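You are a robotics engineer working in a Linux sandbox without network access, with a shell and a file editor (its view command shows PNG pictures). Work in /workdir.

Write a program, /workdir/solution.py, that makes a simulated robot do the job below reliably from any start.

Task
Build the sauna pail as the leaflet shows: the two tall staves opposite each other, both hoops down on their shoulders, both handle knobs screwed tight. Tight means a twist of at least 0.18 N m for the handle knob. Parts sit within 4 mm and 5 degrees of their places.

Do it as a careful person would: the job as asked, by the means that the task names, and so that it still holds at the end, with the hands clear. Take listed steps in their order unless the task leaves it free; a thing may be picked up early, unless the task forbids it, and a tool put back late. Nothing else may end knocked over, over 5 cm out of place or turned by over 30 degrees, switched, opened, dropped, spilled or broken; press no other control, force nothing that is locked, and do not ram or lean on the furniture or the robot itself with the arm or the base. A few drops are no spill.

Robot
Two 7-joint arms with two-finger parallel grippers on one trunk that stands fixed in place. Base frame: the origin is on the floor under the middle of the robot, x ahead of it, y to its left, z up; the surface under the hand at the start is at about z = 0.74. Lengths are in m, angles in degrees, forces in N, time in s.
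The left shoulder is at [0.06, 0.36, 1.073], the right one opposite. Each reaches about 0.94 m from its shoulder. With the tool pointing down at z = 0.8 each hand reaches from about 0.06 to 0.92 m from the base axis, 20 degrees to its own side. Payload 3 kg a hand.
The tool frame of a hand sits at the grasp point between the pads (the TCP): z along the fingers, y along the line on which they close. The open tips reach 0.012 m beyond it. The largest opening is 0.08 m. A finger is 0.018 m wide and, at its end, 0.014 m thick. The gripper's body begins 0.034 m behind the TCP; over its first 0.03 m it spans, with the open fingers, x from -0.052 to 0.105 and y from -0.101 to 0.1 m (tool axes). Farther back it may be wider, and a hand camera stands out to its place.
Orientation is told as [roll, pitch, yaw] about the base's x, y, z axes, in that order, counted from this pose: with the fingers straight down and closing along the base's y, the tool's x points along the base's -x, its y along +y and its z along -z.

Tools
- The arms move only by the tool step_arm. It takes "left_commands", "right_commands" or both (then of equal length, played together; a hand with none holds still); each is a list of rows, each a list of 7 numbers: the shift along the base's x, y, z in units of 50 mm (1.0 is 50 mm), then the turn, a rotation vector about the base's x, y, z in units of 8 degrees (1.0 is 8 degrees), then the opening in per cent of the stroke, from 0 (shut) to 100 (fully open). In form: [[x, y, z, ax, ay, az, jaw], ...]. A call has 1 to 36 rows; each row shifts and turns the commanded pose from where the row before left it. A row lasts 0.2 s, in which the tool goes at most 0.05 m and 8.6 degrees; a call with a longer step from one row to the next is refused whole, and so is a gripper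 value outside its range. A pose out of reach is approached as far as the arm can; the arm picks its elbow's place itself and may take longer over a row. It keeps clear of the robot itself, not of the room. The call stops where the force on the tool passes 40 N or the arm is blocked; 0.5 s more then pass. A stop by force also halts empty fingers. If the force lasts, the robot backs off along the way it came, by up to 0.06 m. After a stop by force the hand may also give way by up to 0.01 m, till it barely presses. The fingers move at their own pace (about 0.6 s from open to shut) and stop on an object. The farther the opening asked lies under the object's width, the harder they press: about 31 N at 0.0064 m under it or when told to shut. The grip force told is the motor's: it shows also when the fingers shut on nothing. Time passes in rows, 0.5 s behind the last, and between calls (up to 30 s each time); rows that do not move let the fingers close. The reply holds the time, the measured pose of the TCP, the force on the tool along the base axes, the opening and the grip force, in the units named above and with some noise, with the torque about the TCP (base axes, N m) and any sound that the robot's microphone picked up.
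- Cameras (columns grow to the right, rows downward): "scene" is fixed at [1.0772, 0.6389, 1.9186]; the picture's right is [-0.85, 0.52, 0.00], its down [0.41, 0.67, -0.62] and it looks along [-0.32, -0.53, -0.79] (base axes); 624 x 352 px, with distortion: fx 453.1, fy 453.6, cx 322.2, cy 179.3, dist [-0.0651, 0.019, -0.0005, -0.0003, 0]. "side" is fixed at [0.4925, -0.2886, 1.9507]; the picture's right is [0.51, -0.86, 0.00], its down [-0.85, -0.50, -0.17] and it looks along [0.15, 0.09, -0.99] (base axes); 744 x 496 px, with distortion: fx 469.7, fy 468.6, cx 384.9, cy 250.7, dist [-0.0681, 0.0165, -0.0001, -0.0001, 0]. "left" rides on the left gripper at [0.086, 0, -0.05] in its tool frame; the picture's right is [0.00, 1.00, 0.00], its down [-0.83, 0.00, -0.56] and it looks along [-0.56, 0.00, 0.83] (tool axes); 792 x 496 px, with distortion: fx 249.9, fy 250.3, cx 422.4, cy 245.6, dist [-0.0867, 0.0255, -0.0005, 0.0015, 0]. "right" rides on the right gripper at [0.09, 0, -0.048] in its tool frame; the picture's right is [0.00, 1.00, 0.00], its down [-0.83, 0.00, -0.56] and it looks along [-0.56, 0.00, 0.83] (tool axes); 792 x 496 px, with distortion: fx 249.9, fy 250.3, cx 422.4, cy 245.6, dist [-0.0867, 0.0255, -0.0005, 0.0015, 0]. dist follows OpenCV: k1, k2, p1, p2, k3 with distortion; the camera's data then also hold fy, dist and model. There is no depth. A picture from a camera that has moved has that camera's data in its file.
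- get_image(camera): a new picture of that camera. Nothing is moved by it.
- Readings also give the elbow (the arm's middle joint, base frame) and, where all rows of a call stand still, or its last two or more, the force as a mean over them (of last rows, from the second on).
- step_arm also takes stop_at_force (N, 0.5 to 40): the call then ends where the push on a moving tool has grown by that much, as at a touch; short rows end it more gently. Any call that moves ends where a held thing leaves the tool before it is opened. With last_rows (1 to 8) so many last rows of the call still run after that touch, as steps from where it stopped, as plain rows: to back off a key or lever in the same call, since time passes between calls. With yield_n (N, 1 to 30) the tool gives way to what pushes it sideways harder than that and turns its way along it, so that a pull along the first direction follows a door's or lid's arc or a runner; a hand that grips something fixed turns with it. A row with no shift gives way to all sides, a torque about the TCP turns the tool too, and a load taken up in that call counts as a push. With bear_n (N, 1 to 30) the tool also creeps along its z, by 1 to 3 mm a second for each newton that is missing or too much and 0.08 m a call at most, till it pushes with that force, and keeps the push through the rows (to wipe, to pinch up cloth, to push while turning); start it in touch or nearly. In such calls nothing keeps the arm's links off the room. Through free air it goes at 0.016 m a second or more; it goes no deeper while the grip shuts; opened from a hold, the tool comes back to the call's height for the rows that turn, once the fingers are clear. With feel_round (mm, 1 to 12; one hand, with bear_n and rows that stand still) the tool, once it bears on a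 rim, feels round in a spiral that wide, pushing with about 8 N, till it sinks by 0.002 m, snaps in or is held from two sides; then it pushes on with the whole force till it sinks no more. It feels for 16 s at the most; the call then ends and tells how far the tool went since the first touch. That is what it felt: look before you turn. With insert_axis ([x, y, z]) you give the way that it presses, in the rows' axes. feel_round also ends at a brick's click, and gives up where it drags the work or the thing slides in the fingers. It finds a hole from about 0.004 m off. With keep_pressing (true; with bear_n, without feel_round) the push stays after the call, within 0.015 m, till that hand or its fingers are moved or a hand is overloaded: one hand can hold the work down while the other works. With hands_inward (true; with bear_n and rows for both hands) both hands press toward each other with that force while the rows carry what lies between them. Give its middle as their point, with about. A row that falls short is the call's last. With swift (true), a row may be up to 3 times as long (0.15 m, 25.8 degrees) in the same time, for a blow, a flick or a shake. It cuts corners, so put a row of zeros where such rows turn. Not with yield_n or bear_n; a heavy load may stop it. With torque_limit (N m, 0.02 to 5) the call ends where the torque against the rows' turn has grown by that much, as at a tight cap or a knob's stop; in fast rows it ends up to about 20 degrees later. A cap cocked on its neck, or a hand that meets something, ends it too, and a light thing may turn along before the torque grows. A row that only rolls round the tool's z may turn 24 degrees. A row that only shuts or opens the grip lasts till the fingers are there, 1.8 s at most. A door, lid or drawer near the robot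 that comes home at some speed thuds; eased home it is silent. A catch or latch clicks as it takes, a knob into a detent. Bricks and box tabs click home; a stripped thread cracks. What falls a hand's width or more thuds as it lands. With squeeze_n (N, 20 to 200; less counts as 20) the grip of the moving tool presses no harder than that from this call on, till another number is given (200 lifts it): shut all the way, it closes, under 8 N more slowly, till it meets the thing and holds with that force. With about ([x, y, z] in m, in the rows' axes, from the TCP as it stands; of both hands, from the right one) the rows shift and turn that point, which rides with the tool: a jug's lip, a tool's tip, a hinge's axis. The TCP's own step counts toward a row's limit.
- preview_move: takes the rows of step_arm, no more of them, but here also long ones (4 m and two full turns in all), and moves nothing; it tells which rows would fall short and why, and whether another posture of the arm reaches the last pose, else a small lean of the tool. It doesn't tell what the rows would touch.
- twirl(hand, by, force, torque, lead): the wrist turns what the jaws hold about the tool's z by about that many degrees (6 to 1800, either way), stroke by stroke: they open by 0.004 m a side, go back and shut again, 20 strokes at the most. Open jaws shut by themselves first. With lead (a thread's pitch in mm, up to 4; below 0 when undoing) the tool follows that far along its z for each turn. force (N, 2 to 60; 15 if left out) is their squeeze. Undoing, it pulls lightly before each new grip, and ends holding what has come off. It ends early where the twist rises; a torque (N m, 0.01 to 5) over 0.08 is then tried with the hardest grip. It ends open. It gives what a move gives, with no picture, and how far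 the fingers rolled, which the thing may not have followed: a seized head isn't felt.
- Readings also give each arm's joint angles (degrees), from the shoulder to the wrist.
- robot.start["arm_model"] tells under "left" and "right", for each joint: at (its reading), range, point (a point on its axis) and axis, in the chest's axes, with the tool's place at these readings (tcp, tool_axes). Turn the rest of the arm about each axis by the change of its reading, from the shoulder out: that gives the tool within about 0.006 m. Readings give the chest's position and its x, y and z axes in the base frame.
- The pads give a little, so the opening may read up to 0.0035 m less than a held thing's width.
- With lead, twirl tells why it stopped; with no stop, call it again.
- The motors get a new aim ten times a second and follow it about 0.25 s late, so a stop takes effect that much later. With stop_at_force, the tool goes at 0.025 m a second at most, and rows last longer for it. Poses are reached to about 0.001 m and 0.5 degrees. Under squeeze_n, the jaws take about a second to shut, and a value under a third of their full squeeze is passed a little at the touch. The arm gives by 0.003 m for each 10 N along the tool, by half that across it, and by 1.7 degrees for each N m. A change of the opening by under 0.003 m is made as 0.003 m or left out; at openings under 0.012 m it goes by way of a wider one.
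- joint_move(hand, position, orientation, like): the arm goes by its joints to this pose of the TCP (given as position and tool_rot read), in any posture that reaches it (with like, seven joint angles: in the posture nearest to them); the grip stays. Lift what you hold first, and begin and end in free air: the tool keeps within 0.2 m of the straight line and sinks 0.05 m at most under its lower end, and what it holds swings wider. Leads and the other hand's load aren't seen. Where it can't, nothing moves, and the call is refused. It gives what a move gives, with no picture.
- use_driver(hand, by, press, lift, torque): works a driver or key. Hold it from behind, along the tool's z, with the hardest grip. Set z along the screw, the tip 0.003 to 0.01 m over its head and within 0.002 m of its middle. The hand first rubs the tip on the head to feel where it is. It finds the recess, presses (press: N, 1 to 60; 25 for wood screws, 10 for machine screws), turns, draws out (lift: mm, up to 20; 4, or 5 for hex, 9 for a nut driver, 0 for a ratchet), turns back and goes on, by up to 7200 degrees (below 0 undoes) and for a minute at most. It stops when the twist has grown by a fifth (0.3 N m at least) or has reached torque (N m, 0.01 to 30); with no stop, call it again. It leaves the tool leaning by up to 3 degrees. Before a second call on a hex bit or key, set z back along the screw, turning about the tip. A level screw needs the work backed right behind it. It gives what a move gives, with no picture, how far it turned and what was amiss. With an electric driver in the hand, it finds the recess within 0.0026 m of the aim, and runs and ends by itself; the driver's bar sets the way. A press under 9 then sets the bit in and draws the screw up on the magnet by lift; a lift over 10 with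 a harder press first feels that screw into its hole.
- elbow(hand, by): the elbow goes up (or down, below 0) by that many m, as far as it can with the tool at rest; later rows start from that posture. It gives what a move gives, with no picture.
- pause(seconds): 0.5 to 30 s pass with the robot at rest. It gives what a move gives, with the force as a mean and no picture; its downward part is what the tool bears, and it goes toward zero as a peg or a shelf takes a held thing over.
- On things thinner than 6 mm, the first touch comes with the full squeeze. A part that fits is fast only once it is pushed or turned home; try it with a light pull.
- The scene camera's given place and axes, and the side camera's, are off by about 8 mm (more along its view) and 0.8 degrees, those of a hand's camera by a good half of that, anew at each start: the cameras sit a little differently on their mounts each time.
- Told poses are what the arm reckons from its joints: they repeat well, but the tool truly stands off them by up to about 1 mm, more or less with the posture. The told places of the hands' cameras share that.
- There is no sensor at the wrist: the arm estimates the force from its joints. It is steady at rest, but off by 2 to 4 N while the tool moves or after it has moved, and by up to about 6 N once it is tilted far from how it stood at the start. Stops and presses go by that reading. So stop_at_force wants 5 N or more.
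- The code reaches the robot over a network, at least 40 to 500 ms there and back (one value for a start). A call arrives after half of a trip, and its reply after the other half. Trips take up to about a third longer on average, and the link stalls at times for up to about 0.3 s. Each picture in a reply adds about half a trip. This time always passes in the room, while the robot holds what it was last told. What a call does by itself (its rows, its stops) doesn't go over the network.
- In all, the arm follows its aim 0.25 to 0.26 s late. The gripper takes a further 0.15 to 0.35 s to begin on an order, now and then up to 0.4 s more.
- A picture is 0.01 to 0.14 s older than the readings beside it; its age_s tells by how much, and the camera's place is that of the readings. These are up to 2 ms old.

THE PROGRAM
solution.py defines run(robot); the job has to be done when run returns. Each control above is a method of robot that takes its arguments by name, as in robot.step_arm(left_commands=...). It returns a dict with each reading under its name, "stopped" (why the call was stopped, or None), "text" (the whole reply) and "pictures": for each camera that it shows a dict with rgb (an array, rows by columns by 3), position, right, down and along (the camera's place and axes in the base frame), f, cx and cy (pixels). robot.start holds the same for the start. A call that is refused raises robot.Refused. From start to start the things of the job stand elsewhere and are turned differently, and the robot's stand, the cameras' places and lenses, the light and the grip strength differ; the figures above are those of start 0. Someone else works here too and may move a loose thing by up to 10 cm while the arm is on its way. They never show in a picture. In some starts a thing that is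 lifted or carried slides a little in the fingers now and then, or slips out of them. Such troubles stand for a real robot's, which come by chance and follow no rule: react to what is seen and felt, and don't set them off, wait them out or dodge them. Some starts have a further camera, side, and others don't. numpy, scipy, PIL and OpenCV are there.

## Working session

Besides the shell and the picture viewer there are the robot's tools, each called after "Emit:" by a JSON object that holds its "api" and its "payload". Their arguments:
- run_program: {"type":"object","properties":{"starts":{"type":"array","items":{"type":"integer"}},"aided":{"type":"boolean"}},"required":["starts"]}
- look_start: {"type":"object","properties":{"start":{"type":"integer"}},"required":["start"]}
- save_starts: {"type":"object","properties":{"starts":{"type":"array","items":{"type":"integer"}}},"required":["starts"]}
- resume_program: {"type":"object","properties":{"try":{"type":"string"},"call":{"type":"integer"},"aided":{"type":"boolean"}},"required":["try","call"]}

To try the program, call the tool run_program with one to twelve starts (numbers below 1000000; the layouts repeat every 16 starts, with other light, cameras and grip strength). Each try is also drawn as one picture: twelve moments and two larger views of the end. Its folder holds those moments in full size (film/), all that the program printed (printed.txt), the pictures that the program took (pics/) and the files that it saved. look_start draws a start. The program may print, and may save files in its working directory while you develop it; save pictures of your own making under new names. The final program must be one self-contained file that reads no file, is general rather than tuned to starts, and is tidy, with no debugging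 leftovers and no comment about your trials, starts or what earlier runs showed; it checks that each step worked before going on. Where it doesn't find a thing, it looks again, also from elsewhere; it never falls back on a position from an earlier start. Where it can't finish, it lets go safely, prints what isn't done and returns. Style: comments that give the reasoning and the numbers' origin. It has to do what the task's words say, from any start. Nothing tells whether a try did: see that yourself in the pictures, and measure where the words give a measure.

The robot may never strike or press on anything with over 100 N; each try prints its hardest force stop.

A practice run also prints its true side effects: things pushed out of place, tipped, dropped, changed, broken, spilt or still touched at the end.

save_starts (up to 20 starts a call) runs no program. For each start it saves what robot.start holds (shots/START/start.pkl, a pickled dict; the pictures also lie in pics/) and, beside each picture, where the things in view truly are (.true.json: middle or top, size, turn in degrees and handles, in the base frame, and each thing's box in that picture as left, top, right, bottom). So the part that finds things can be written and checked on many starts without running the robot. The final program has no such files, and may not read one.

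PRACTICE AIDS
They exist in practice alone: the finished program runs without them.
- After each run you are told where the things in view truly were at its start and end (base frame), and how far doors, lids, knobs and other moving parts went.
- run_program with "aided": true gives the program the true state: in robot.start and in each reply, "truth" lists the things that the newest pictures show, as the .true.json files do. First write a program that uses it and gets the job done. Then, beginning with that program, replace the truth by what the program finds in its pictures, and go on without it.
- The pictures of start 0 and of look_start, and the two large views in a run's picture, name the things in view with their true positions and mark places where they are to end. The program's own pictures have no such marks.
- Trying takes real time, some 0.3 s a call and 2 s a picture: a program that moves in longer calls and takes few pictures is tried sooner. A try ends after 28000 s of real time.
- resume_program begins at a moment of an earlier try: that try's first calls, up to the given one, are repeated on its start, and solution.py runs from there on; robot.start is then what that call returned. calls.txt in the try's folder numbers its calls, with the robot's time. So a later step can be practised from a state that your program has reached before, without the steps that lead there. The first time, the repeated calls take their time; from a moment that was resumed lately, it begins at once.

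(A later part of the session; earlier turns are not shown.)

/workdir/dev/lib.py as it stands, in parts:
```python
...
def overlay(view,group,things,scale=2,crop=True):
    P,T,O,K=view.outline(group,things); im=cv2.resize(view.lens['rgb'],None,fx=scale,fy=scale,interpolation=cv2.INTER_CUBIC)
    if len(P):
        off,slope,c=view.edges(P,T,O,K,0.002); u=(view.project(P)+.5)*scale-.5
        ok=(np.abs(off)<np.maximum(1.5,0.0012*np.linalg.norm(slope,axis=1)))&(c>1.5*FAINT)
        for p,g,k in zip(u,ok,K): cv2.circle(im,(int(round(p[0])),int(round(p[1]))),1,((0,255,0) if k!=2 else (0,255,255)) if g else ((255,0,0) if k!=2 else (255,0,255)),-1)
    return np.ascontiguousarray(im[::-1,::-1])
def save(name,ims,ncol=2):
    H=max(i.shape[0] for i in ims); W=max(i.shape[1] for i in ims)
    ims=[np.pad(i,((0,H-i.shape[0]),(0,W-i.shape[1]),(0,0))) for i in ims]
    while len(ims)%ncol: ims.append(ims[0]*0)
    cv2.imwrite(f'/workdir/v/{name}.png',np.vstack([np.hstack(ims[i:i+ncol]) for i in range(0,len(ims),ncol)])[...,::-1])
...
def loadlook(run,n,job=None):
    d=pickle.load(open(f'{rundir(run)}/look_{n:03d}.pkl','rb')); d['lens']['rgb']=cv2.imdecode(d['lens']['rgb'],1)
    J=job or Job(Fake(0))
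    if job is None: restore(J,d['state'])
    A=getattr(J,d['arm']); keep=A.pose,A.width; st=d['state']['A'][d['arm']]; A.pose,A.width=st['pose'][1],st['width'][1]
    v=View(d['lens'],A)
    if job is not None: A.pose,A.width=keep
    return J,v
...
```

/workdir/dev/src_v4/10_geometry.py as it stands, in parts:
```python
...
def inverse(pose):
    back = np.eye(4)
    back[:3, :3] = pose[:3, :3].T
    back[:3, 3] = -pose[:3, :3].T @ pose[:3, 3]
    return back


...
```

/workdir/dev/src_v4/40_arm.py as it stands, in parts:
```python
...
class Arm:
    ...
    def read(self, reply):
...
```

```bash
cd /workdir; cat dev/debug.py dev/build.py dev/lib.py dev/lg.sh dev/ov.py dev/ed.py
```

```text
# ===================== DEV ONLY =====================
import pickle, time, base64, traceback
_run = run
class Tap:
    def __init__(s, robot): s.r = robot; s.n = 0; s.clock = 0; s.start = robot.start; s.Refused = robot.Refused; s.log = open('log.txt', 'w')
    def __getattr__(s, name):
        def call(**kw):
            rep = getattr(s.r, name)(**kw); s.n += 1; s.clock = rep.get('clock', s.clock); s.last = rep
            h = kw.get('hand') or ('left' if 'left_commands' in kw else 'right')
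            if name != 'get_image' and h + '_position' in rep:
                s.log.write(f"#{s.n} t={s.clock:.1f} {name} {h} rows={len(kw.get(h + '_commands', []))} { {k: v for k, v in kw.items() if 'commands' not in k and k != 'hand'} } p={rep[h + '_position']} r={rep[h + '_tool_rot']} F={rep[h + '_contact_force']} M={rep[h + '_moment']} w={rep[h + '_gripper_width']} g={rep[h + '_gripper_force']} q={np.round(rep[h + '_joint angles']).astype(int).tolist()} stop={rep['stopped']}\n")
                extra = [l for l in rep['text'].splitlines() if l.strip() and not l.split(':')[0].strip().startswith(('left_', 'right_', 'clock', 'chest'))]
                if extra: s.log.write('    ' + ' | '.join(extra)[:600] + '\n')
            else: s.log.write(f"#{s.n} {name} {kw if name == 'get_image' else rep.get('text', '')[:300]}\n")
            s.log.flush()
            return rep
        return call
def say(*a): TAP.log.write('  > ' + ' '.join(map(str, a)) + '\n'); TAP.log.flush()
def show(t): return f"{t.name} {np.round(t.position*1e3,1)} yaw {yaw_of(t.pose):.1f} tilt {tilt_of(t.pose):.1f}"
def delta(a, b):
    d = inverse(a) @ b; return f"{np.round(d[:3,3]*1e3,1)} {np.round(Rotation.from_matrix(d[:3,:3]).as_rotvec(degrees=True),1)}"
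SHAPES = {k: v for k, v in list(globals().items()) if isinstance(v, Shape)}
class Pick(pickle.Pickler):
    def persistent_id(s, o):
        if isinstance(o, Shape): return next((k for k, v in SHAPES.items() if v is o), None)
        if isinstance(o, Tap): return 'robot'
class Unpick(pickle.Unpickler):
    def persistent_load(s, k): return TAP if k == 'robot' else SHAPES[k]
def plain(job):
    ts = job.things
    def ref(v):
        if isinstance(v, Thing): return ('T', next(i for i, t in enumerate(allt) if t is v))
        if isinstance(v, Place): return ('P', (v.local, ref(v.parent)))
        if isinstance(v, Arm): return ('A', v.name)
        if isinstance(v, Grip): return ('G', tuple(v))
        if isinstance(v, list) or type(v) is tuple: return ('L', [ref(x) for x in v])
        if isinstance(v, dict): return ('D', {k: ref(x) for k, x in v.items()})
        return ('V', v)
    allt = [job.pail, job.rack, job.wide, job.narrow, job.liner, job.bar] + job.knobs + job.staves
    T = [(t.name, next((k for k, v in SHAPES.items() if v is t.shape), None), t.local, ref(t.parent)) for t in allt]
    J = {k: ref(v) for k, v in vars(job).items() if k not in ('robot', 'left', 'right', 'views')}
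    A = {a.name: {k: ref(v) for k, v in vars(a).items() if k != 'robot'} for a in (job.left, job.right)}
    return dict(T=T, J=J, A=A)
def restore(job, st):
    allt = [job.pail, job.rack, job.wide, job.narrow, job.liner, job.bar] + job.knobs + job.staves
    def de(r):
        k, v = r
        return allt[v] if k == 'T' else Place(v[0], de(v[1])) if k == 'P' else Grip(*v) if k == 'G' else getattr(job, v) if k == 'A' else [de(x) for x in v] if k == 'L' else {a: de(x) for a, x in v.items()} if k == 'D' else v
    for t, (n, s, l, p) in zip(allt, st['T']): t.name, t.shape, t.local, t.parent = n, SHAPES[s] if s else t.shape, l, de(p)
    for k, v in st['J'].items():
        if not isinstance(getattr(type(job), k, None), property): setattr(job, k, de(v))
    for n, a in st['A'].items():
        for k, v in a.items(): setattr(getattr(job, n), k, de(v))
def checkpoint(tag):
    if TAP: pickle.dump(plain(JOB), open(f'state_{TAP.n:03d}.pkl', 'wb')); say('STATE', TAP.n, tag)
def overlay(view, group, things, scale=1.5):
    P, T, O, K = view.outline(group, things); im = cv2.resize(view.lens['rgb'], None, fx=scale, fy=scale, interpolation=cv2.INTER_CUBIC)
    if len(P):
        off, slope, c = view.edges(P, T, O, K, 0.002); u = (view.project(P) + .5) * scale - .5
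        ok = (np.abs(off) < np.maximum(1.5, 0.0012 * np.linalg.norm(slope, axis=1))) & (c > 1.5 * FAINT)
        for p, g, k in zip(u, ok, K): cv2.circle(im, (int(round(p[0])), int(round(p[1]))), 1, ((0, 255, 0) if k != 2 else (0, 255, 255)) if g else ((255, 0, 0) if k != 2 else (255, 0, 255)), -1)
    return np.ascontiguousarray(im[::-1, ::-1])
def hook(cls, name, after=None, before=None):
    if not hasattr(cls, name): return
    old = getattr(cls, name)
    def new(self, *a, **k):
        c = before(self, *a, **k) if before else None
        r = old(self, *a, **k)
        if after: after(self, c, r, *a, **k)
        return r
    setattr(cls, name, new)
def _looked(arm, c, view):
    view.n = TAP.n; lens = dict(view.lens); lens['rgb'] = cv2.imencode('.png', lens['rgb'])[1]
    pickle.dump(dict(lens=lens, arm=arm.name, state=plain(JOB), truth=TAP.last.get('truth')), open(f'look_{TAP.n:03d}.pkl', 'wb'))
def _tracked(job, c, ok, thing, views, *a, **k):
    m = match(job.group(thing), views, job.things)
    say('track', thing.name, 'ok' if ok else 'FAILED', f'{m[0]:.2f} n={m[1]:.0f}', 'moved', delta(c, thing.pose), '->', show(thing))
def _searched(job, c, ok, thing, views, *a, **k):
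    ts = job.things + [t for t in job.group(thing) if t not in job.things]; m = match(job.group(thing), views, ts)
    say('search', ok, f'{m[0]:.2f} n={m[1]:.0f}', show(thing))
TAP = JOB = None
def install():
    hook(Arm, 'look', _looked)
    hook(Bench, 'track', _tracked, lambda j, t, *a, **k: t.pose)
    hook(Bench, 'search', _searched)
    hook(Bench, 'follow', lambda j, c, ok, arm, view: say('follow', arm.held.name, 'ok' if arm.in_sight else 'FAILED', '%.2f n=%.0f' % match([arm.held], [view], j.things), view.wood_in(arm.held, j.things) if arm.held.shape in (SHORT, TALL) else '', 'SLID' * (c is not arm.grasp), 'in hand', delta(arm.grip.pose @ np.eye(4), inverse(arm.held.local))), lambda j, arm, v: arm.grasp)
    hook(Bench, 'pick', before=lambda j, arm, t, g, *a, **k: say('PICK', arm.name, show(t), np.round(tool_angles(g.pose)), np.round(g.pose[:3, 3], 3)))
    hook(Bench, 'travel', lambda j, c, r, arm, goal, *a, **k: say('arrived', delta(goal, arm.pose), 'posture', (lambda p: p and (round(p.last_joint), round(p.swivel), round(p.stretch, 3), np.round(p.elbow, 2)))(arm.posture(goal)), 'elbow', np.round(arm.elbow, 2)))
    hook(Job, 'calibrate', lambda j, c, r, arm, *a, **k: say('mount', arm.name, delta(np.eye(4), arm.mount), show(j.pail)))
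    for n in MARKS: hook(Job, n, before=lambda j, *a, n=n, **k: checkpoint(n + ' ' + ' '.join(x.name if isinstance(x, Thing) else str(np.round(tool_angles(x.pose))) if isinstance(x, Grip) else str(x) if isinstance(x, int) else '' for x in a)))
    build = Job.build
    def logged(self):
        try: build(self)
        except Trouble as e:
            say('GAVE UP', e, ' < '.join(f'{f.name}:{f.lineno}' for f in traceback.extract_tb((e.__cause__ or e).__traceback__)[::-1] if f.name != 'new')); raise
    Job.build = logged
    old = Trouble.__init__
    def init(self, *a): old(self, *a); say('TROUBLE', *a); print(TAP.n, *a)
    Trouble.__init__ = init
MARKS = ['draw', 'next_stave', 'set_part', 'set_knob', 'inspect', 'locate', 'put_back', 'finish', 'tighten']
def run(robot):
    global TAP
    TAP = Tap(robot); install(); old = Job.__init__
    def init(self, robot):
        global JOB
        JOB = self
        if RESUME:
            now = robot.start; st, first, n = pickle.loads(base64.b64decode(RESUME)); robot.start = first; TAP.n = n
            old(self, robot); restore(self, st)
        else: old(self, robot)
    Job.__init__ = init
    try: (MAIN if 'MAIN' in globals() else _run)(TAP)
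    except Exception as e:
        where = ' < '.join(f'{f.name}:{f.lineno}' for f in traceback.extract_tb(e.__traceback__)[::-1] if f.name not in ('new', 'run'))
        say('EXC', repr(e), where); print('EXC', repr(e)[:200], where[:200])
    checkpoint('end'); print('calls', TAP.n, 'clock', TAP.clock, 'cpu', round(time.process_time()))
# usage: build.py final | dev [main.py] [run_folder call]
import sys,glob,pickle,base64,re,shutil
src=''.join(open(f).read() for f in sorted(glob.glob('/workdir/dev/src/*.py')))
if sys.argv[1]!='final':
    args=sys.argv[2:]; src+=open('/workdir/dev/debug.py').read()
    if args and args[0].endswith('.py'): src+=open(args.pop(0)).read()
    res=None
    if args:
        st=pickle.load(open(f'{args[0]}/state_{int(args[1]):03d}.pkl','rb'))
        first=pickle.load(open('/workdir/shots/0/start.pkl','rb'))
        for p in first['pictures'].values(): p.pop('rgb')
        res=base64.b64encode(pickle.dumps((st,first,int(args[1])))).decode()
    src+=f'\nRESUME = {res!r}\n'
compile(src,'solution.py','exec'); open('/workdir/solution.py','w').write(src)
# dev only: load the sources and fake a robot for offline work
import glob, pickle, time, json
SRC=''.join(open(f).read() for f in sorted(glob.glob('/workdir/dev/src/*.py')))
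exec(compile(SRC,'solution','exec'))
class Fake:
    def __init__(s,k): s.start=pickle.load(open(f'/workdir/shots/{k}/start.pkl','rb'))
def oldview(arm,run,tag,width=0.08):
    p=list(pickle.load(open(f'{run}/{tag}.pkl','rb'))['pictures'].values())[0]
    arm.pose=camera_pose(p)@inverse(arm.camera); arm.width=width
    return View(p,arm)
def overlay(view,group,things,scale=2,crop=True):
    P,T,O,K=view.outline(group,things); im=cv2.resize(view.lens['rgb'],None,fx=scale,fy=scale,interpolation=cv2.INTER_CUBIC)
    if len(P):
        off,slope,c=view.edges(P,T,O,K,0.002); u=(view.project(P)+.5)*scale-.5
        ok=(np.abs(off)<np.maximum(1.5,0.0012*np.linalg.norm(slope,axis=1)))&(c>1.5*FAINT)
        for p,g,k in zip(u,ok,K): cv2.circle(im,(int(round(p[0])),int(round(p[1]))),1,((0,255,0) if k!=2 else (0,255,255)) if g else ((255,0,0) if k!=2 else (255,0,255)),-1)
    return np.ascontiguousarray(im[::-1,::-1])
def save(name,ims,ncol=2):
    H=max(i.shape[0] for i in ims); W=max(i.shape[1] for i in ims)
    ims=[np.pad(i,((0,H-i.shape[0]),(0,W-i.shape[1]),(0,0))) for i in ims]
    while len(ims)%ncol: ims.append(ims[0]*0)
    cv2.imwrite(f'/workdir/v/{name}.png',np.vstack([np.hstack(ims[i:i+ncol]) for i in range(0,len(ims),ncol)])[...,::-1])
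def show(t): return f"{t.name} {np.round(t.position*1e3,1)} yaw {yaw_of(t.pose):.1f} tilt {tilt_of(t.pose):.1f}"
_dbg=open('/workdir/dev/debug.py').read()
exec(_dbg[_dbg.index('SHAPES ='):_dbg.index('class Pick')]); exec(_dbg[_dbg.index('def plain'):_dbg.index('def checkpoint')]); exec(_dbg[_dbg.index('def delta'):_dbg.index('SHAPES =')])
def rundir(n): return glob.glob(f'/workdir/runs/{int(n):03d}_*')[0] if isinstance(n,int) else f'/workdir/runs/{n[0]:03d}_start{n[1]}'
def loadlook(run,n,job=None):
    d=pickle.load(open(f'{rundir(run)}/look_{n:03d}.pkl','rb')); d['lens']['rgb']=cv2.imdecode(d['lens']['rgb'],1)
    J=job or Job(Fake(0))
    if job is None: restore(J,d['state'])
    A=getattr(J,d['arm']); keep=A.pose,A.width; st=d['state']['A'][d['arm']]; A.pose,A.width=st['pose'][1],st['width'][1]
    v=View(d['lens'],A)
    if job is not None: A.pose,A.width=keep
    return J,v
def loadstate(run,n):
    J=Job(Fake(0)); restore(J,pickle.load(open(f'{rundir(run)}/state_{n:03d}.pkl','rb'))); return J
def looks(run): return sorted(int(f[-7:-4]) for f in glob.glob(rundir(run)+'/look_*.pkl'))
#!/bin/bash
# lg.sh [run] : compact log
d=/workdir/runs/$1; [ -d "$d" ] || d=$(ls -d /workdir/runs/${1:-}* | tail -1)
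sed -e "s/\(left\|right\) joints allow a turn about the tool's z of: \[[-0-9., ]*\]\( | \)\?//g; s/stops so far: [0-9]*, the hardest at [0-9]* N\( | \)\?//" $d/log.txt | grep -v -e '^ *$' -e get_image -e '^ *stopped in row' | sed -e 's/np.float64//g; s/step_arm //; s/ stop=None//; s/ M=\[[^]]*\]//; s/ {} / /; s/array//g; s/  */ /g; s/stopped in row/row/; s/ (\(left\|right\) hand)//; s/the force on the tool changed by.*/TOUCH/; s/; the commanded pose.*//; s/{.stop_at_force.: 8}/touch/; s/ q=\[[^]]*\]//; s/\[ /[/g; s/ \]/]/g'
# ov.py name run start n[,n..] [run start n ...]: overlays of all known things, in the state before each look's fit
import sys; exec(open('/workdir/dev/lib.py').read())
a=sys.argv[2:]; ims=[]; sc=1.2
if a[0].startswith('x'): sc=float(a.pop(0)[1:])
for r,s,ns in zip(a[0::3],a[1::3],a[2::3]):
    for n in ns.split(','):
        J,v=loadlook((int(r),int(s)),int(n)); im=overlay(v,J.things,J.things,sc); cv2.putText(im,f'{r}/{s}/{n}',(5,20),0,.6,(255,255,0),2); ims.append(im)
save(sys.argv[1],ims,2 if len(ims)>1 else 1)
def sub(p,*pairs):
    p='/workdir/dev/'+p; s=open(p).read()
    for a,b in zip(pairs[::2],pairs[1::2]):
        assert s.count(a)==1,(p,a,s.count(a)); s=s.replace(a,b)
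    open(p,'w').write(s)
```

```bash
cd /workdir; cat dev/mock.py; cat dev/t13.py; cat dev/m_slide.py; du -sh runs; df -h /workdir | tail -1
```

```text
# offline dry run of the motion logic: ideal robot, no pictures.  mock.py [q] [v] layout[:seed] ...
import sys
exec(open('/workdir/dev/lib.py').read())
VERB='v' in sys.argv
def say(*a): pass
class Mock(Fake):
    class Refused(Exception): pass
    def __init__(s,k): super().__init__(k); s.t=0; s.n=0; s.pics=0; s.maxsw=0; s.grip=0
    def reply(s,stopped=None):
        r={'stopped':stopped,'text':'','clock':s.t}
        for a in (s.job.left,s.job.right):
            y,p,ro=tool_angles(a.pose); po=a.posture(a.pose,a.joints[6]); q=list(a.joints)
            if po: q[6]=po.last_joint
            r.update({a.name+'_position':a.position.copy(),a.name+'_tool_rot':[ro,p,y],a.name+'_gripper_width':a.width,a.name+'_contact_force':[0,0,0],a.name+'_moment':[0,0,0.3*(a.opening==0)],a.name+'_joint angles':q,a.name+'_elbow':po.elbow if po else a.elbow})
        return r
    def step_arm(s,left_commands=None,right_commands=None,**k):
        a=s.job.left if left_commands else s.job.right; rows=left_commands or right_commands; s.t+=0.8+0.2*len(rows); s.n+=1
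        P=a.pose.copy(); bad=0
        for r in rows:
            assert np.linalg.norm(r[:3])<=1 and np.linalg.norm(r[3:6])*8<=8.6,r
            P[:3,3]+=np.array(r[:3])*.05; P[:3,:3]=Rotation.from_rotvec(np.array(r[3:6])*8,degrees=True).as_matrix()@P[:3,:3]
            po=a.posture(P,a.joints[6])
            if po is None: bad+=1
            else: s.maxsw=max(s.maxsw,po.swivel); a.joints=[0]*6+[po.last_joint]
        if bad: print('   !! unreachable rows',bad,np.round(P[:3,3],3),np.round(tool_angles(P)))
        a.pose=P; a.width=rows[-1][6]*0.0008 or s.grip
        if a.held is not None and a.held.shape is KNOB and 'stop_at_force' in k and a.position[2]>0.9:
            d=min(np.linalg.norm((a.held.position-s.job.filled[j].position)[:2]) for j in (0,6))
            a.pose=shifted(a.pose,(s.job.pail.position[2]+BOTTOM_HEIGHT+STUD_HEIGHT-0.003*(d<0.003)-a.held.position[2])*UP)
        return s.reply()
    def elbow(s,**k): return s.reply()
    def pause(s,**k): return s.reply()
    def twirl(s,**k): s.job.right.pose=shifted(s.job.right.pose,-0.006*UP); s.t+=180; return s.reply('twist')
def look(a): a.robot.pics+=1
Arm.look=look; Bench.track=lambda *a,**k:True
def follow(self,arm,view): arm.in_sight=True
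Bench.follow=follow
def sits(self,t,seat,views):
    if len(views)<2: print('   !! side views',len(views))
    return True
Bench.sits=sits
def fk(self,knob,seat):
    a=self.right; a.set_opening(0.044); a.go((shifted(a.pose,0.015*UP),FINE)); knob.local=seat.local
Job.find_knob=fk
def cal(self,arm,thing,angles,views=()):
    n=len(self.views_of(arm,thing.position,angles,0.13))
    if n<3: print('   !! calibration views',n)
    arm.calibrated=True; return True
Job.calibrate=cal
_pick=Bench.pick
def pick(self,arm,thing,grip,target,*a):
    self.robot.grip=grip.width
    if target.parent is None: self.notes.append(f'move {thing.name}({arm.name[0]},{np.linalg.norm(target.position-thing.position)*100:.0f}cm,{wrap(yaw_of(target.pose)-yaw_of(thing.pose)):.0f},lean{tool_angles(grip.pose)[1]:.0f}{"" if self.filled else ",early"})')
    elif arm is self.left: self.notes.append('L:'+thing.name)
    return _pick(self,arm,thing,grip,target,*a)
Bench.pick=pick
_draw=Job.draw
def draw(self,t,shift): self.notes.append(f'draw {np.round(shift[:2]*100)}'); return _draw(self,t,shift)
Job.draw=draw
_init=Trouble.__init__
def tinit(s,*a): _init(s,*a); VERB and print('   trouble',*a)
Trouble.__init__=tinit
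def first_state(k):
    for run in (30,31,32,29,10,9,8):
        fs=sorted(glob.glob(f'/workdir/runs/{run:03d}_start*/state_*.pkl'))
        for f in fs:
            n=int(f.split('start')[1].split('/')[0])
            if n%16==k: return dict(pickle.load(open(f,'rb')),run=(run,n),n=int(f[-7:-4]))
def mockjob(k,seed=0):
    M=Mock(0); J=Job(M); M.job=J; st=first_state(k)
    if st is None: return None,None
    allt=[J.pail,J.rack,J.wide,J.narrow,J.liner,J.bar]+J.knobs+J.staves
    for t,(n,s,l,p) in zip(allt,st['T']):
        t.shape=SHAPES[s]; t.local=l if t in J.staves else on_table(l)
        if t in J.staves: t.name=n
    J.things=allt; S=loadstate(st['run'],st['n']); J.top=bare_table([loadlook(st['run'],n,S)[1] for n in looks(st['run'])[:4]],S.things); J.notes=[]
    if seed:
        rng=np.random.default_rng(seed*16+k); t=([J.pail]*2+J.parts)[seed%8]
        while True:
            pose=frame(t.position+rng.uniform(0.04,0.1)*heading(rng.uniform(0,360)),yaw_of(t.pose)+rng.uniform(-20,20)); c=carry(pose,t.shape.corners)[:,:2]
            if J.room([t]).gaps([(t.shape,pose)]).min()>0.01 and (c>TABLE_TOP[0]-0.02).all(): break
        J.notes.append(f'[{t.name} {np.round((pose-t.pose)[:2,3]*100)}]'); t.pose=pose
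    for a in (J.left,J.right): a.go((shifted(a.pose,(1.12-a.position[2])*UP),FREE))
    J.park(J.left); J.right.calibrated=True
    return J,M
if sys.argv[0].endswith('mock.py'):
  quick='q' in sys.argv
  for arg in [a for a in sys.argv[1:] if a not in 'qv']:
    J,M=mockjob(*map(int,arg.split(':'))); t=time.time()
    if J is None: continue
    try:
        if quick:
            J.attempt(J.next_stave)
            for s,g,j in J.plan_staves(): s.place=Place(SLOTS[j],J.pail)
            J.travel(J.right,tool((0.6,-0.2,1.1)))
        J.build(); J.finish(); r='ok'
    except Trouble as e: r='TROUBLE '+str(e)
    print(arg,r,f'phi={yaw_of(J.pail.pose):.0f} t={M.t:.0f} cpu={time.time()-t:.0f} sw={M.maxsw:.0f}',' '.join(J.notes),flush=True)
# fallen search on logged looks: t13.py run/start n,n,...
import sys; exec(open('/workdir/dev/lib.py').read())
def say(*a): pass
r,s=map(int,sys.argv[1].split('/')); ns=list(map(int,sys.argv[2].split(',')))
J,_=loadlook((r,s),ns[-1]); V=[loadlook((r,s),n,J)[1] for n in ns]; th=J.right.lost or J.left.lost
others=[t for t in J.things if t is not th]; J.things=others; J.track(J.rack,V,reach=0.008); J.things=others+[th]
t=time.time(); C=fallen_candidates(th,V,WARM,others,J.top); print('t',time.time()-t); out=[]
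for p in C:
    th.place=Place(p); fit(th,V,J.things,spread((5,5,5),(10,10,20)),0.006,p@frame((0,0,0.06))); sh,c=match([th],V,J.things); out.append((sh,th.pose))
    print(f'{sh:.2f} n={c:.0f}',np.round(th.position*1e3),np.round(th.pose[:3,2],2),np.round(th.pose[:3,0],2),delta(p,th.pose))
print('t',time.time()-t); th.pose=max(out,key=lambda o:o[0])[1]
save('a',[overlay(v,[th],J.things,1.0) for v in V[:4]],2)

def MAIN(robot):
    job = Job(robot); old = Arm.set_opening; D = []
    def so(arm, o):
        if o == 0.0 and D: d = D.pop(); say('FAKE SLIDE', d); arm.go((shifted(arm.pose, d * UP), FINE), rest=1)
        old(arm, o)
    Arm.set_opening = so
    for d in (0.012, 0.004, 0.008, 0.016, 0.020, 0.006, 0.010):
        D.append(d)
        try: job.next_stave()
        except Trouble as e:
            a = job.right
            if a.held is not None:
                a.grasp = a.held.local = inverse(shifted(a.grip.pose, d * UP)); say('FORCED')
                try: job.lower(a, a.target, [(0.006, 0, STAVE_LIFT), (0.006, 0, TENON + 0.006)])
                except Trouble: break
            else: break
5.2G	runs
/dev/vda        252G  6.7G   75G   9% /
```

```bash
cd /workdir; dev/lg.sh 035_start31 | awk '/STATE 1[45][0-9]/{f=1} f' | head -90 | cut -c1-220
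```

```text
 > STATE 147 next_stave 
 > PICK right short stave [646.3 71.2 767.5] yaw -175.3 tilt 0.1 [90. 0. 0.] [0.001 0. 0.111]
#148 t=372.9 right rows=36 p=[0.6291, -0.0814, 0.951] r=[-0.3, -5.1, -46.5] F=[0.2, -1.2, -0.7] w=0.0357 g=0.1
#149 t=375.7 right rows=11 p=[0.6462, 0.0707, 0.9252] r=[0.1, 0.0, -85.5] F=[0.7, 0.4, 0.0] w=0.0357 g=0.0
 > arrived [-0.4 0.4 2.3] [-0.1 -0.1 0.2] posture (114, 13, (0.643), ([0.25, -0.17, 1.26])) elbow [0.27 -0.19 1.26]
 > track rack ok 0.95 n=228 moved [0.5 0.6 0.3] [0.1 -0.1 -0.2] -> rack [610.9 94.3 740.8] yaw -175.5 tilt 0.1
#151 t=378.4 right rows=9 p=[0.6451, 0.0722, 0.8787] r=[0.1, 0.0, -85.5] F=[-0.7, 0.7, -0.8] w=0.0357 g=0.0
#152 t=379.9 right rows=2 p=[0.6452, 0.0722, 0.8789] r=[0.1, 0.0, -85.5] F=[-0.5, 0.6, -0.8] w=0.012 g=43.5
#153 t=383.5 right rows=15 p=[0.6448, 0.0709, 1.0437] r=[-0.2, -0.2, -85.5] F=[1.0, 0.4, -2.2] w=0.012 g=43.4
 > follow short stave ok 0.98 n=40 [215 12] in hand [0.2 0.7 -0.] [0.2 0.1 -0.1]
#155 t=387.2 right rows=14 p=[0.7273, -0.302, 1.0444] r=[-0.2, 0.5, -0.2] F=[-0.4, 0.7, -1.8] w=0.012 g=43.2
 > arrived [1.2 0.8 0.4] [-0. 0.3 0.2] posture (4, 2, (0.611), ([0.26, -0.34, 1.33])) elbow [0.26 -0.33 1.33]
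 > follow short stave ok 0.99 n=64 [976 36] in hand [0.7 0.7 -0.2] [0.2 -0.2 -0.]
 > track pail ok 0.96 n=301 moved [0. 0.3 -0.1] [-0. 0. 0.2] -> pail [728.5 -217. 740.7] yaw 30.2 tilt 0.1
#157 t=394.6 right rows=32 touch p=[0.7287, -0.3019, 0.9051] r=[-0.2, -0.2, 0.7] F=[-0.3, 0.9, -0.6] w=0.012 g=42.5
 > follow short stave ok 1.00 n=39 [817 35] in hand [0.4 0.7 -0.1] [0.2 0.2 -0.]
 > track pail ok 0.97 n=160 moved [0.1 -0.1 0.3] [0. 0. -0.] -> pail [728.6 -217. 741.] yaw 30.2 tilt 0.1
 > excess short stave 25.4 of 26 [5.6 0.8 25.2] [0.5 -0.1 0.5]
#159 t=398.0 right rows=12 touch p=[0.7288, -0.296, 0.8799] r=[-0.1, 0.5, 0.2] F=[-1.5, -0.1, 4.2] w=0.012 g=43.3
 > follow short stave ok 1.00 n=20 [348 36] in hand [0.2 0.7 -0.] [0.1 0.4 -0.]
 > track pail ok 0.98 n=124 moved [-0.3 -0.5 -0.1] [0. -0. 0.1] -> pail [728.6 -217.5 740.9] yaw 30.2 tilt 0.1
 > excess short stave -0.1 of -3 [-0.6 -0.1 -0.1] [-0. -0. -0.1]
#161 t=400.1 right rows=2 p=[0.7288, -0.296, 0.8799] r=[-0.1, 0.5, 0.2] F=[-0.1, 0.1, 0.5] w=0.036 g=0.0
 > STATE 161 next_stave 
 > PICK right short stave [641.7 123.3 767.7] yaw -175.5 tilt 0.1 [-90. 0. 0.] [0.001 0. 0.111]
#162 t=406.9 right rows=27 p=[0.6406, 0.1227, 0.9252] r=[0.2, 0.0, 94.4] F=[0.4, -0.6, 1.0] w=0.036 g=0.1
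 > arrived [0.6 0.7 2.5] [-0.1 -0. 0.1] posture (-54, 2, (0.671), ([0.28, -0.18, 1.23])) elbow [0.3 -0.2 1.23]
 > track rack ok 0.98 n=215 moved [-0.2 -0. 0.6] [-0. 0. 0.1] -> rack [611. 94.4 741.3] yaw -175.4 tilt 0.1
#164 t=409.6 right rows=9 p=[0.6426, 0.1235, 0.8791] r=[0.2, 0.0, 94.4] F=[1.0, 0.0, 0.3] w=0.036 g=0.0
#165 t=411.0 right rows=2 p=[0.6425, 0.1234, 0.8795] r=[-0.2, -0.3, 94.4] F=[0.6, 0.0, 0.3] w=0.012 g=43.1
#166 t=414.6 right rows=15 p=[0.6414, 0.1237, 1.0435] r=[0.1, -0.1, 94.9] F=[1.4, -0.1, -2.2] w=0.012 g=43.1
 > follow short stave ok 0.95 n=44 [760 22] in hand [0.4 0.8 -0.8] [0.1 -0.4 -0.]
#168 t=419.1 right rows=18 p=[0.775, -0.2914, 1.0459] r=[0.0, 0.1, -150.0] F=[0.9, -0.5, -1.1] w=0.012 g=43.0
 > arrived [2. 0. -0.2] [-0.1 0.5 0.3] posture (-204, 2, (0.656), ([0.3 , -0.34, 1.29])) elbow [0.3 -0.38 1.29]
 > follow short stave ok 0.91 n=44 [670 34] SLID in hand [0.5 1. -13.5] [0.4 1.6 0.2]
 > track pail ok 0.92 n=232 moved [-0.5 0.6 -0.5] [-0. 0.1 -0.1] -> pail [727.9 -217.2 740.4] yaw 30.1 tilt 0.1
#170 t=427.9 right rows=35 touch p=[0.7735, -0.2905, 0.9184] r=[-0.4, 1.3, -150.0] F=[1.0, -0.9, 0.9] w=0.012 g=42.3
 > follow short stave ok 0.93 n=42 [463 43] in hand [0.2 0.7 -11.4] [0.3 1.5 0.7]
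 > track pail ok 0.87 n=149 moved [0.3 -0.3 0.3] [0. 0. -0.] -> pail [728.3 -217.3 740.7] yaw 30.1 tilt 0.2
 > excess short stave 27.4 of 26 [6.5 0.2 27.4] [-0.1 0.1 0.5]
#172 t=431.1 right rows=12 touch p=[0.7698, -0.2852, 0.9003] r=[-0.4, 1.6, -150.4] F=[0.9, -0.2, -0.1] w=0.012 g=43.3 stop=row 11: TOUCH
#173 t=432.9 right rows=5 {'stop_at_force': 20} p=[0.77, -0.286, 0.9003] r=[-0.3, 1.5, -150.4] F=[0.2, 0.1, 0.5] w=0.012 g=43.0 stop=row 5: TOUCH
 > follow short stave ok 0.81 n=42 [153 29] in hand [0.4 1.1 -12.2] [0.3 1.7 0.5]
 > track pail ok 0.88 n=132 moved [0.1 0.2 -0.] [0. 0. 0.] -> pail [728.2 -217.2 740.7] yaw 30.1 tilt 0.2
 > excess short stave 8.6 of -3 [0.5 -0.7 8.5] [-0.1 0. 0.1]
#175 t=436.1 right rows=7 p=[0.7696, -0.285, 0.9169] r=[-0.3, 1.6, -150.4] F=[-0.6, -0.4, -1.6] w=0.012 g=43.1
 > follow short stave ok 0.83 n=43 [254 37] in hand [0.3 0.8 -12.1] [0.3 1.4 0.5]
 > track pail ok 0.87 n=142 moved [0.1 -0.1 0.] [0. 0. -0.] -> pail [728.4 -217.2 740.7] yaw 30.1 tilt 0.2
#177 t=439.7 right rows=10 touch p=[0.7697, -0.2849, 0.9002] r=[-0.3, 1.1, -150.4] F=[0.8, 0.6, 1.3] w=0.012 g=43.3 stop=row 9: TOUCH
#178 t=441.3 right rows=5 {'stop_at_force': 20} p=[0.7708, -0.2863, 0.9003] r=[-0.3, 1.3, -150.8] F=[-3.3, 0.1, 19.4] w=0.012 g=42.9
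 > follow short stave ok 0.78 n=44 [152 30] in hand [0.4 1.2 -12.3] [0.1 2. 0.5]
 > track pail ok 0.88 n=132 moved [0.2 0. 0.1] [0. -0. 0.] -> pail [728.5 -217.1 740.8] yaw 30.1 tilt 0.2
 > excess short stave 8.6 of -3 [0.4 -1.4 8.3] [-0.6 0.2 -0.3]
#180 t=444.8 right rows=7 p=[0.7699, -0.2871, 0.9061] r=[-0.1, 1.2, -150.8] F=[1.2, 0.9, -1.1] w=0.012 g=43.1
 > TROUBLE the right arm fell short
 > STATE 180 put_back 
#181 t=451.7 right rows=31 p=[0.6405, 0.1228, 1.0556] r=[-0.2, 1.7, 94.3] F=[0.7, 1.2, -0.7] w=0.012 g=42.8
 > arrived [-0. -0.1 1.] [0.2 -0.3 -0.2] posture (-54, 1, (0.698), ([0.27, -0.18, 1.24])) elbow [0.29 -0.2 1.24]
 > follow short stave ok 0.87 n=44 [599 8] in hand [0.6 0.7 -12.4] [-0.3 2.1 0.3]
 > track rack ok 0.98 n=204 moved [0.1 -0.6 -0.4] [-0. 0. 0.] -> rack [610.9 94.9 741.] yaw -175.4 tilt 0.0
#183 t=459.1 right rows=32 touch p=[0.642, 0.1231, 0.9164] r=[0.4, 2.3, 94.3] F=[1.8, 0.5, 0.0] w=0.012 g=43.4
 > follow short stave ok 0.80 n=27 [310 1] in hand [0.7 0.8 -12.9] [-0. 2.1 0.2]
 > track rack ok 0.98 n=172 moved [-0.3 0.8 0.9] [0. 0. -0.] -> rack [611.3 94.2 741.8] yaw -175.4 tilt 0.0
 > excess short stave 23.8 of 26 [0.2 0.2 23.7] [0.1 -0.3 -0.1]
#185 t=461.9 right rows=10 touch p=[0.642, 0.1233, 0.899] r=[-0.1, 2.1, 94.3] F=[1.6, -0.3, 1.1] w=0.012 g=43.2 stop=row 10: TOUCH
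#186 t=463.3 right rows=4 {'stop_at_force': 20} p=[0.6411, 0.1239, 0.8988] r=[-0.3, 2.2, 94.3] F=[1.8, -1.0, 14.6] w=0.012 g=43.3
 > follow short stave ok 0.73 n=25 [255 0] in hand [0.1 0.8 -13.2] [0.2 1.1 0.3]
 > track rack ok 0.97 n=168 moved [0. 0.1 0.3] [0. 0. -0.] -> rack [611.3 94.1 742.1] yaw -175.4 tilt 0.0
 > excess short stave 6.2 of -3 [0.7 2. 5.8] [1.1 0.1 -0.]
#188 t=466.1 right rows=8 p=[0.6405, 0.1228, 0.9101] r=[0.2, 2.3, 94.3] F=[0.8, 0.1, -1.9] w=0.012 g=42.9
 > TROUBLE the right arm fell short
 > STATE 188 put_back 
#189 t=469.1 right rows=11 p=[0.64, 0.1223, 1.0581] r=[-0.2, 1.3, 94.3] F=[1.4, -0.3, -1.4] w=0.012 g=42.6
 > arrived [0.6 0.8 0.2] [0. 0.2 0.] posture (-54, 1, (0.697), ([0.27, -0.18, 1.25])) elbow [0.29 -0.2 1.25]
 > follow short stave ok 0.82 n=47 [586 9] in hand [0.5 0.7 -13.2] [-0.2 2.1 0.2]
 > track rack ok 0.98 n=203 moved [0.6 -0.6 -1.2] [-0. -0. 0.] -> rack [610.6 94.7 740.9] yaw -175.4 tilt 0.0
#191 t=476.4 right rows=32 touch p=[0.6421, 0.1228, 0.9169] r=[0.2, 1.6, 94.3] F=[1.1, 1.4, -0.9] w=0.012 g=43.1
 > follow short stave ok 0.72 n=28 [323 2] in hand [0.4 0.8 -13.] [-0. 2.1 0.3]
 > track rack ok 0.98 n=172 moved [-0.3 0.4 0.9] [0. -0. -0.] -> rack [610.9 94.2 741.7] yaw -175.4 tilt 0.1
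 > excess short stave 24.5 of 26 [0. -0.8 24.2] [-0.6 -0.2 -0.1]
#193 t=479.6 right rows=10 touch p=[0.6418, 0.1239, 0.8988] r=[0.2, 2.5, 94.6] F=[-0.4, -0.1, 0.5] w=0.012 g=43.4 stop=row 10: TOUCH
#194 t=480.9 right rows=4 {'stop_at_force': 20} p=[0.641, 0.1235, 0.8989] r=[-0.3, 2.2, 94.5] F=[-0.4, 0.2, 13.8] w=0.012 g=43.1
 > follow short stave ok 0.74 n=26 [252 1] in hand [-0.1 0.8 -13.3] [0.3 0.5 0.3]
 > track rack ok 0.98 n=167 moved [-0.5 0. 0.5] [0. 0. -0.] -> rack [611.5 94.3 742.2] yaw -175.4 tilt 0.1
 > excess short stave 6.2 of -3 [0.9 3.4 5.5] [1.5 0.1 0.2]
#196 t=483.7 right rows=8 p=[0.64, 0.1227, 0.9096] r=[-0.2, 2.0, 94.5] F=[1.0, 1.6, -2.2] w=0.012 g=43.1
 > TROUBLE the right arm fell short
 > STATE 196 put_back 
#197 t=486.7 right rows=11 p=[0.641, 0.1232, 1.0582] r=[-0.3, 0.9, 94.2] F=[-0.2, 1.6, -1.2] w=0.012 g=42.9
 > arrived [0.2 0.2 0.3] [0.1 0.3 0.1] posture (-54, 1, (0.696), ([0.27, -0.18, 1.25])) elbow [0.29 -0.2 1.24]
```

```bash
cd /workdir; grep -A1 -E '^#(172|173|175|177|178|180|185|186|188) ' runs/035_start31/log.txt | cut -c1-520
```

```text
#172 t=431.1 step_arm right rows=12 {'stop_at_force': 8} p=[0.7698, -0.2852, 0.9003] r=[-0.4, 1.6, -150.4] F=[0.9, -0.2, -0.1] M=[-0.06, 0.05, 0.01] w=0.012 g=43.3 q=[-14, 42, 25, 87, -19, 54, -193] stop=stopped in row 11 (right hand): the force on the tool changed by as much as was asked; the commanded pose now lies on the row's line, as far along as the tool got
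    right joints allow a turn about the tool's z of: [340.0, -20.0] | stopped in row 11 (right hand): the force on the tool changed by as much as was asked; the commanded pose now lies on the row's line, as far along as the tool got
#173 t=432.9 step_arm right rows=5 {'stop_at_force': 20} p=[0.77, -0.286, 0.9003] r=[-0.3, 1.5, -150.4] F=[0.2, 0.1, 0.5] M=[-0.15, 0.1, -0.16] w=0.012 g=43.0 q=[-14, 42, 25, 87, -19, 54, -193] stop=stopped in row 5 (right hand): the force on the tool changed by as much as was asked; the commanded pose now lies on the row's line, as far along as the tool got
    right joints allow a turn about the tool's z of: [340.0, -20.0] | stopped in row 5 (right hand): the force on the tool changed by as much as was asked; the commanded pose now lies on the row's line, as far along as the tool got
--
#175 t=436.1 step_arm right rows=7 {} p=[0.7696, -0.285, 0.9169] r=[-0.3, 1.6, -150.4] F=[-0.6, -0.4, -1.6] M=[0.11, 0.04, -0.06] w=0.012 g=43.1 q=[-14, 41, 26, 87, -19, 56, -194] stop=None
    right joints allow a turn about the tool's z of: [340.0, -20.0]
--
#177 t=439.7 step_arm right rows=10 {'stop_at_force': 8} p=[0.7697, -0.2849, 0.9002] r=[-0.3, 1.1, -150.4] F=[0.8, 0.6, 1.3] M=[-0.15, 0.1, 0.02] w=0.012 g=43.3 q=[-14, 42, 25, 86, -20, 55, -193] stop=stopped in row 9 (right hand): the force on the tool changed by as much as was asked; the commanded pose now lies on the row's line, as far along as the tool got
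    right joints allow a turn about the tool's z of: [340.0, -20.0] | stopped in row 9 (right hand): the force on the tool changed by as much as was asked; the commanded pose now lies on the row's line, as far along as the tool got
#178 t=441.3 step_arm right rows=5 {'stop_at_force': 20} p=[0.7708, -0.2863, 0.9003] r=[-0.3, 1.3, -150.8] F=[-3.3, 0.1, 19.4] M=[0.02, 0.28, 0.06] w=0.012 g=42.9 q=[-14, 42, 25, 86, -20, 55, -193] stop=None
    right joints allow a turn about the tool's z of: [340.0, -20.0]
--
#180 t=444.8 step_arm right rows=7 {} p=[0.7699, -0.2871, 0.9061] r=[-0.1, 1.2, -150.8] F=[1.2, 0.9, -1.1] M=[-0.13, 0.14, 0.07] w=0.012 g=43.1 q=[-14, 42, 25, 86, -20, 55, -193] stop=None
    right joints allow a turn about the tool's z of: [340.0, -20.0]
--
#185 t=461.9 step_arm right rows=10 {'stop_at_force': 8} p=[0.642, 0.1233, 0.899] r=[-0.1, 2.1, 94.3] F=[1.6, -0.3, 1.1] M=[-0.03, 0.07, -0.07] w=0.012 g=43.2 q=[30, 51, 15, 68, -15, 64, -47] stop=stopped in row 10 (right hand): the force on the tool changed by as much as was asked; the commanded pose now lies on the row's line, as far along as the tool got
    right joints allow a turn about the tool's z of: [180.0, -170.0] | stopped in row 10 (right hand): the force on the tool changed by as much as was asked; the commanded pose now lies on the row's line, as far along as the tool got
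#186 t=463.3 step_arm right rows=4 {'stop_at_force': 20} p=[0.6411, 0.1239, 0.8988] r=[-0.3, 2.2, 94.3] F=[1.8, -1.0, 14.6] M=[-0.05, 0.17, -0.02] w=0.012 g=43.3 q=[30, 51, 15, 68, -15, 64, -47] stop=None
    right joints allow a turn about the tool's z of: [180.0, -170.0]
--
#188 t=466.1 step_arm right rows=8 {} p=[0.6405, 0.1228, 0.9101] r=[0.2, 2.3, 94.3] F=[0.8, 0.1, -1.9] M=[-0.04, 0.11, -0.15] w=0.012 g=42.9 q=[30, 50, 16, 68, -15, 66, -48] stop=None
    right joints allow a turn about the tool's z of: [180.0, -170.0]
```

```bash
cd /workdir; python dev/ov.py a x1.3 35 31 171,174,179,187
```

```text
(no output)
```

View /workdir/v/a.png

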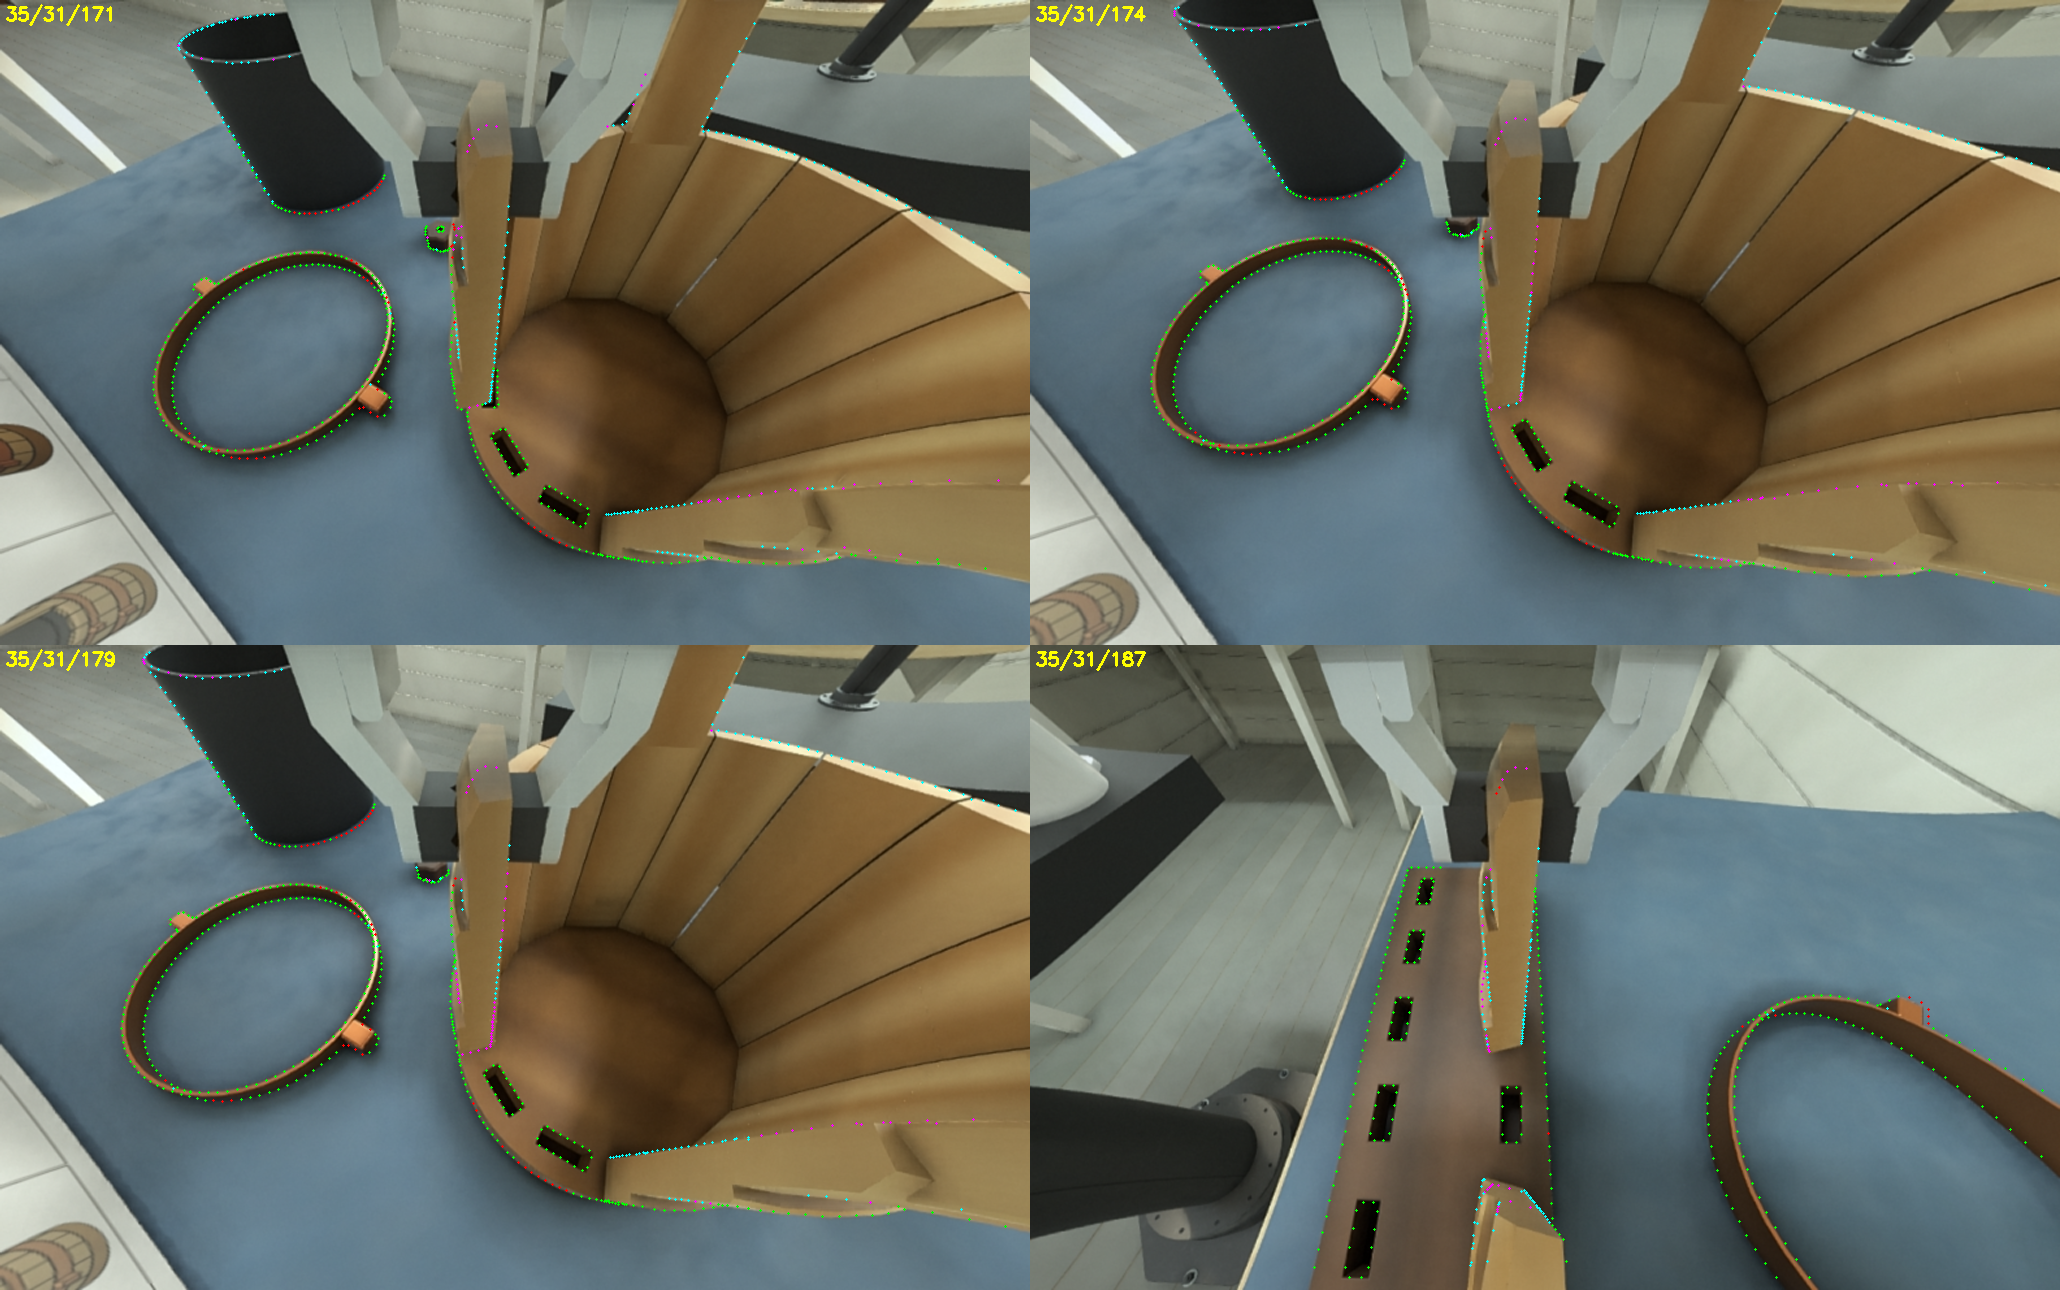

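```bash
cd /workdir; cat dev/t15.py; cat > dev/t16.py <<'E'
# raw zoomed crops of held thing with nominal outline: t16.py run/start/n ...
import sys; exec(open('/workdir/dev/lib.py').read())
def say(*a): pass
ims=[]
for a in sys.argv[1:]:
    r,s,n=map(int,a.split('/')); J,v=loadlook((r,s),n); arm=v.arm; th=arm.held
    th.local=inverse(arm.grip.pose)
    im=overlay(v,[th],J.things,3)[60:1150,900:1350].copy(); cv2.putText(im,a,(5,20),0,.6,(255,255,0),2); ims.append(im)
save('a',ims,len(ims))
E
python dev/t16.py 35/31/156 35/31/167 35/31/169 35/31/182
```

```text
# nominal vs followed overlay: t15.py run/start/n ...
import sys; exec(open('/workdir/dev/lib.py').read())
def say(*a): pass
ims=[]
for a in sys.argv[1:]:
    r,s,n=map(int,a.split('/')); J,v=loadlook((r,s),n); arm=v.arm; arm.grasp=arm.held.local=inverse(arm.grip.pose)
    fit(arm.held,[v],J.things,IN_HAND,0.004,upright(arm.pose)); w0=v.wood_in(arm.held,J.things); A=overlay(v,[arm.held],J.things,2)
    J.follow(arm,v); B=overlay(v,[arm.held],J.things,2); print(a,w0,v.wood_in(arm.held,J.things))
    u=v.project(carry(arm.held.pose,arm.held.shape.corners)).mean(0)*2; x=int(A.shape[1]-u[0]); y=int(np.clip(A.shape[0]-u[1],220,A.shape[0]-220))
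    ims+=[I[y-220:y+220,x-130:x+130] for I in (A,B)]
save('a',ims,6)
```

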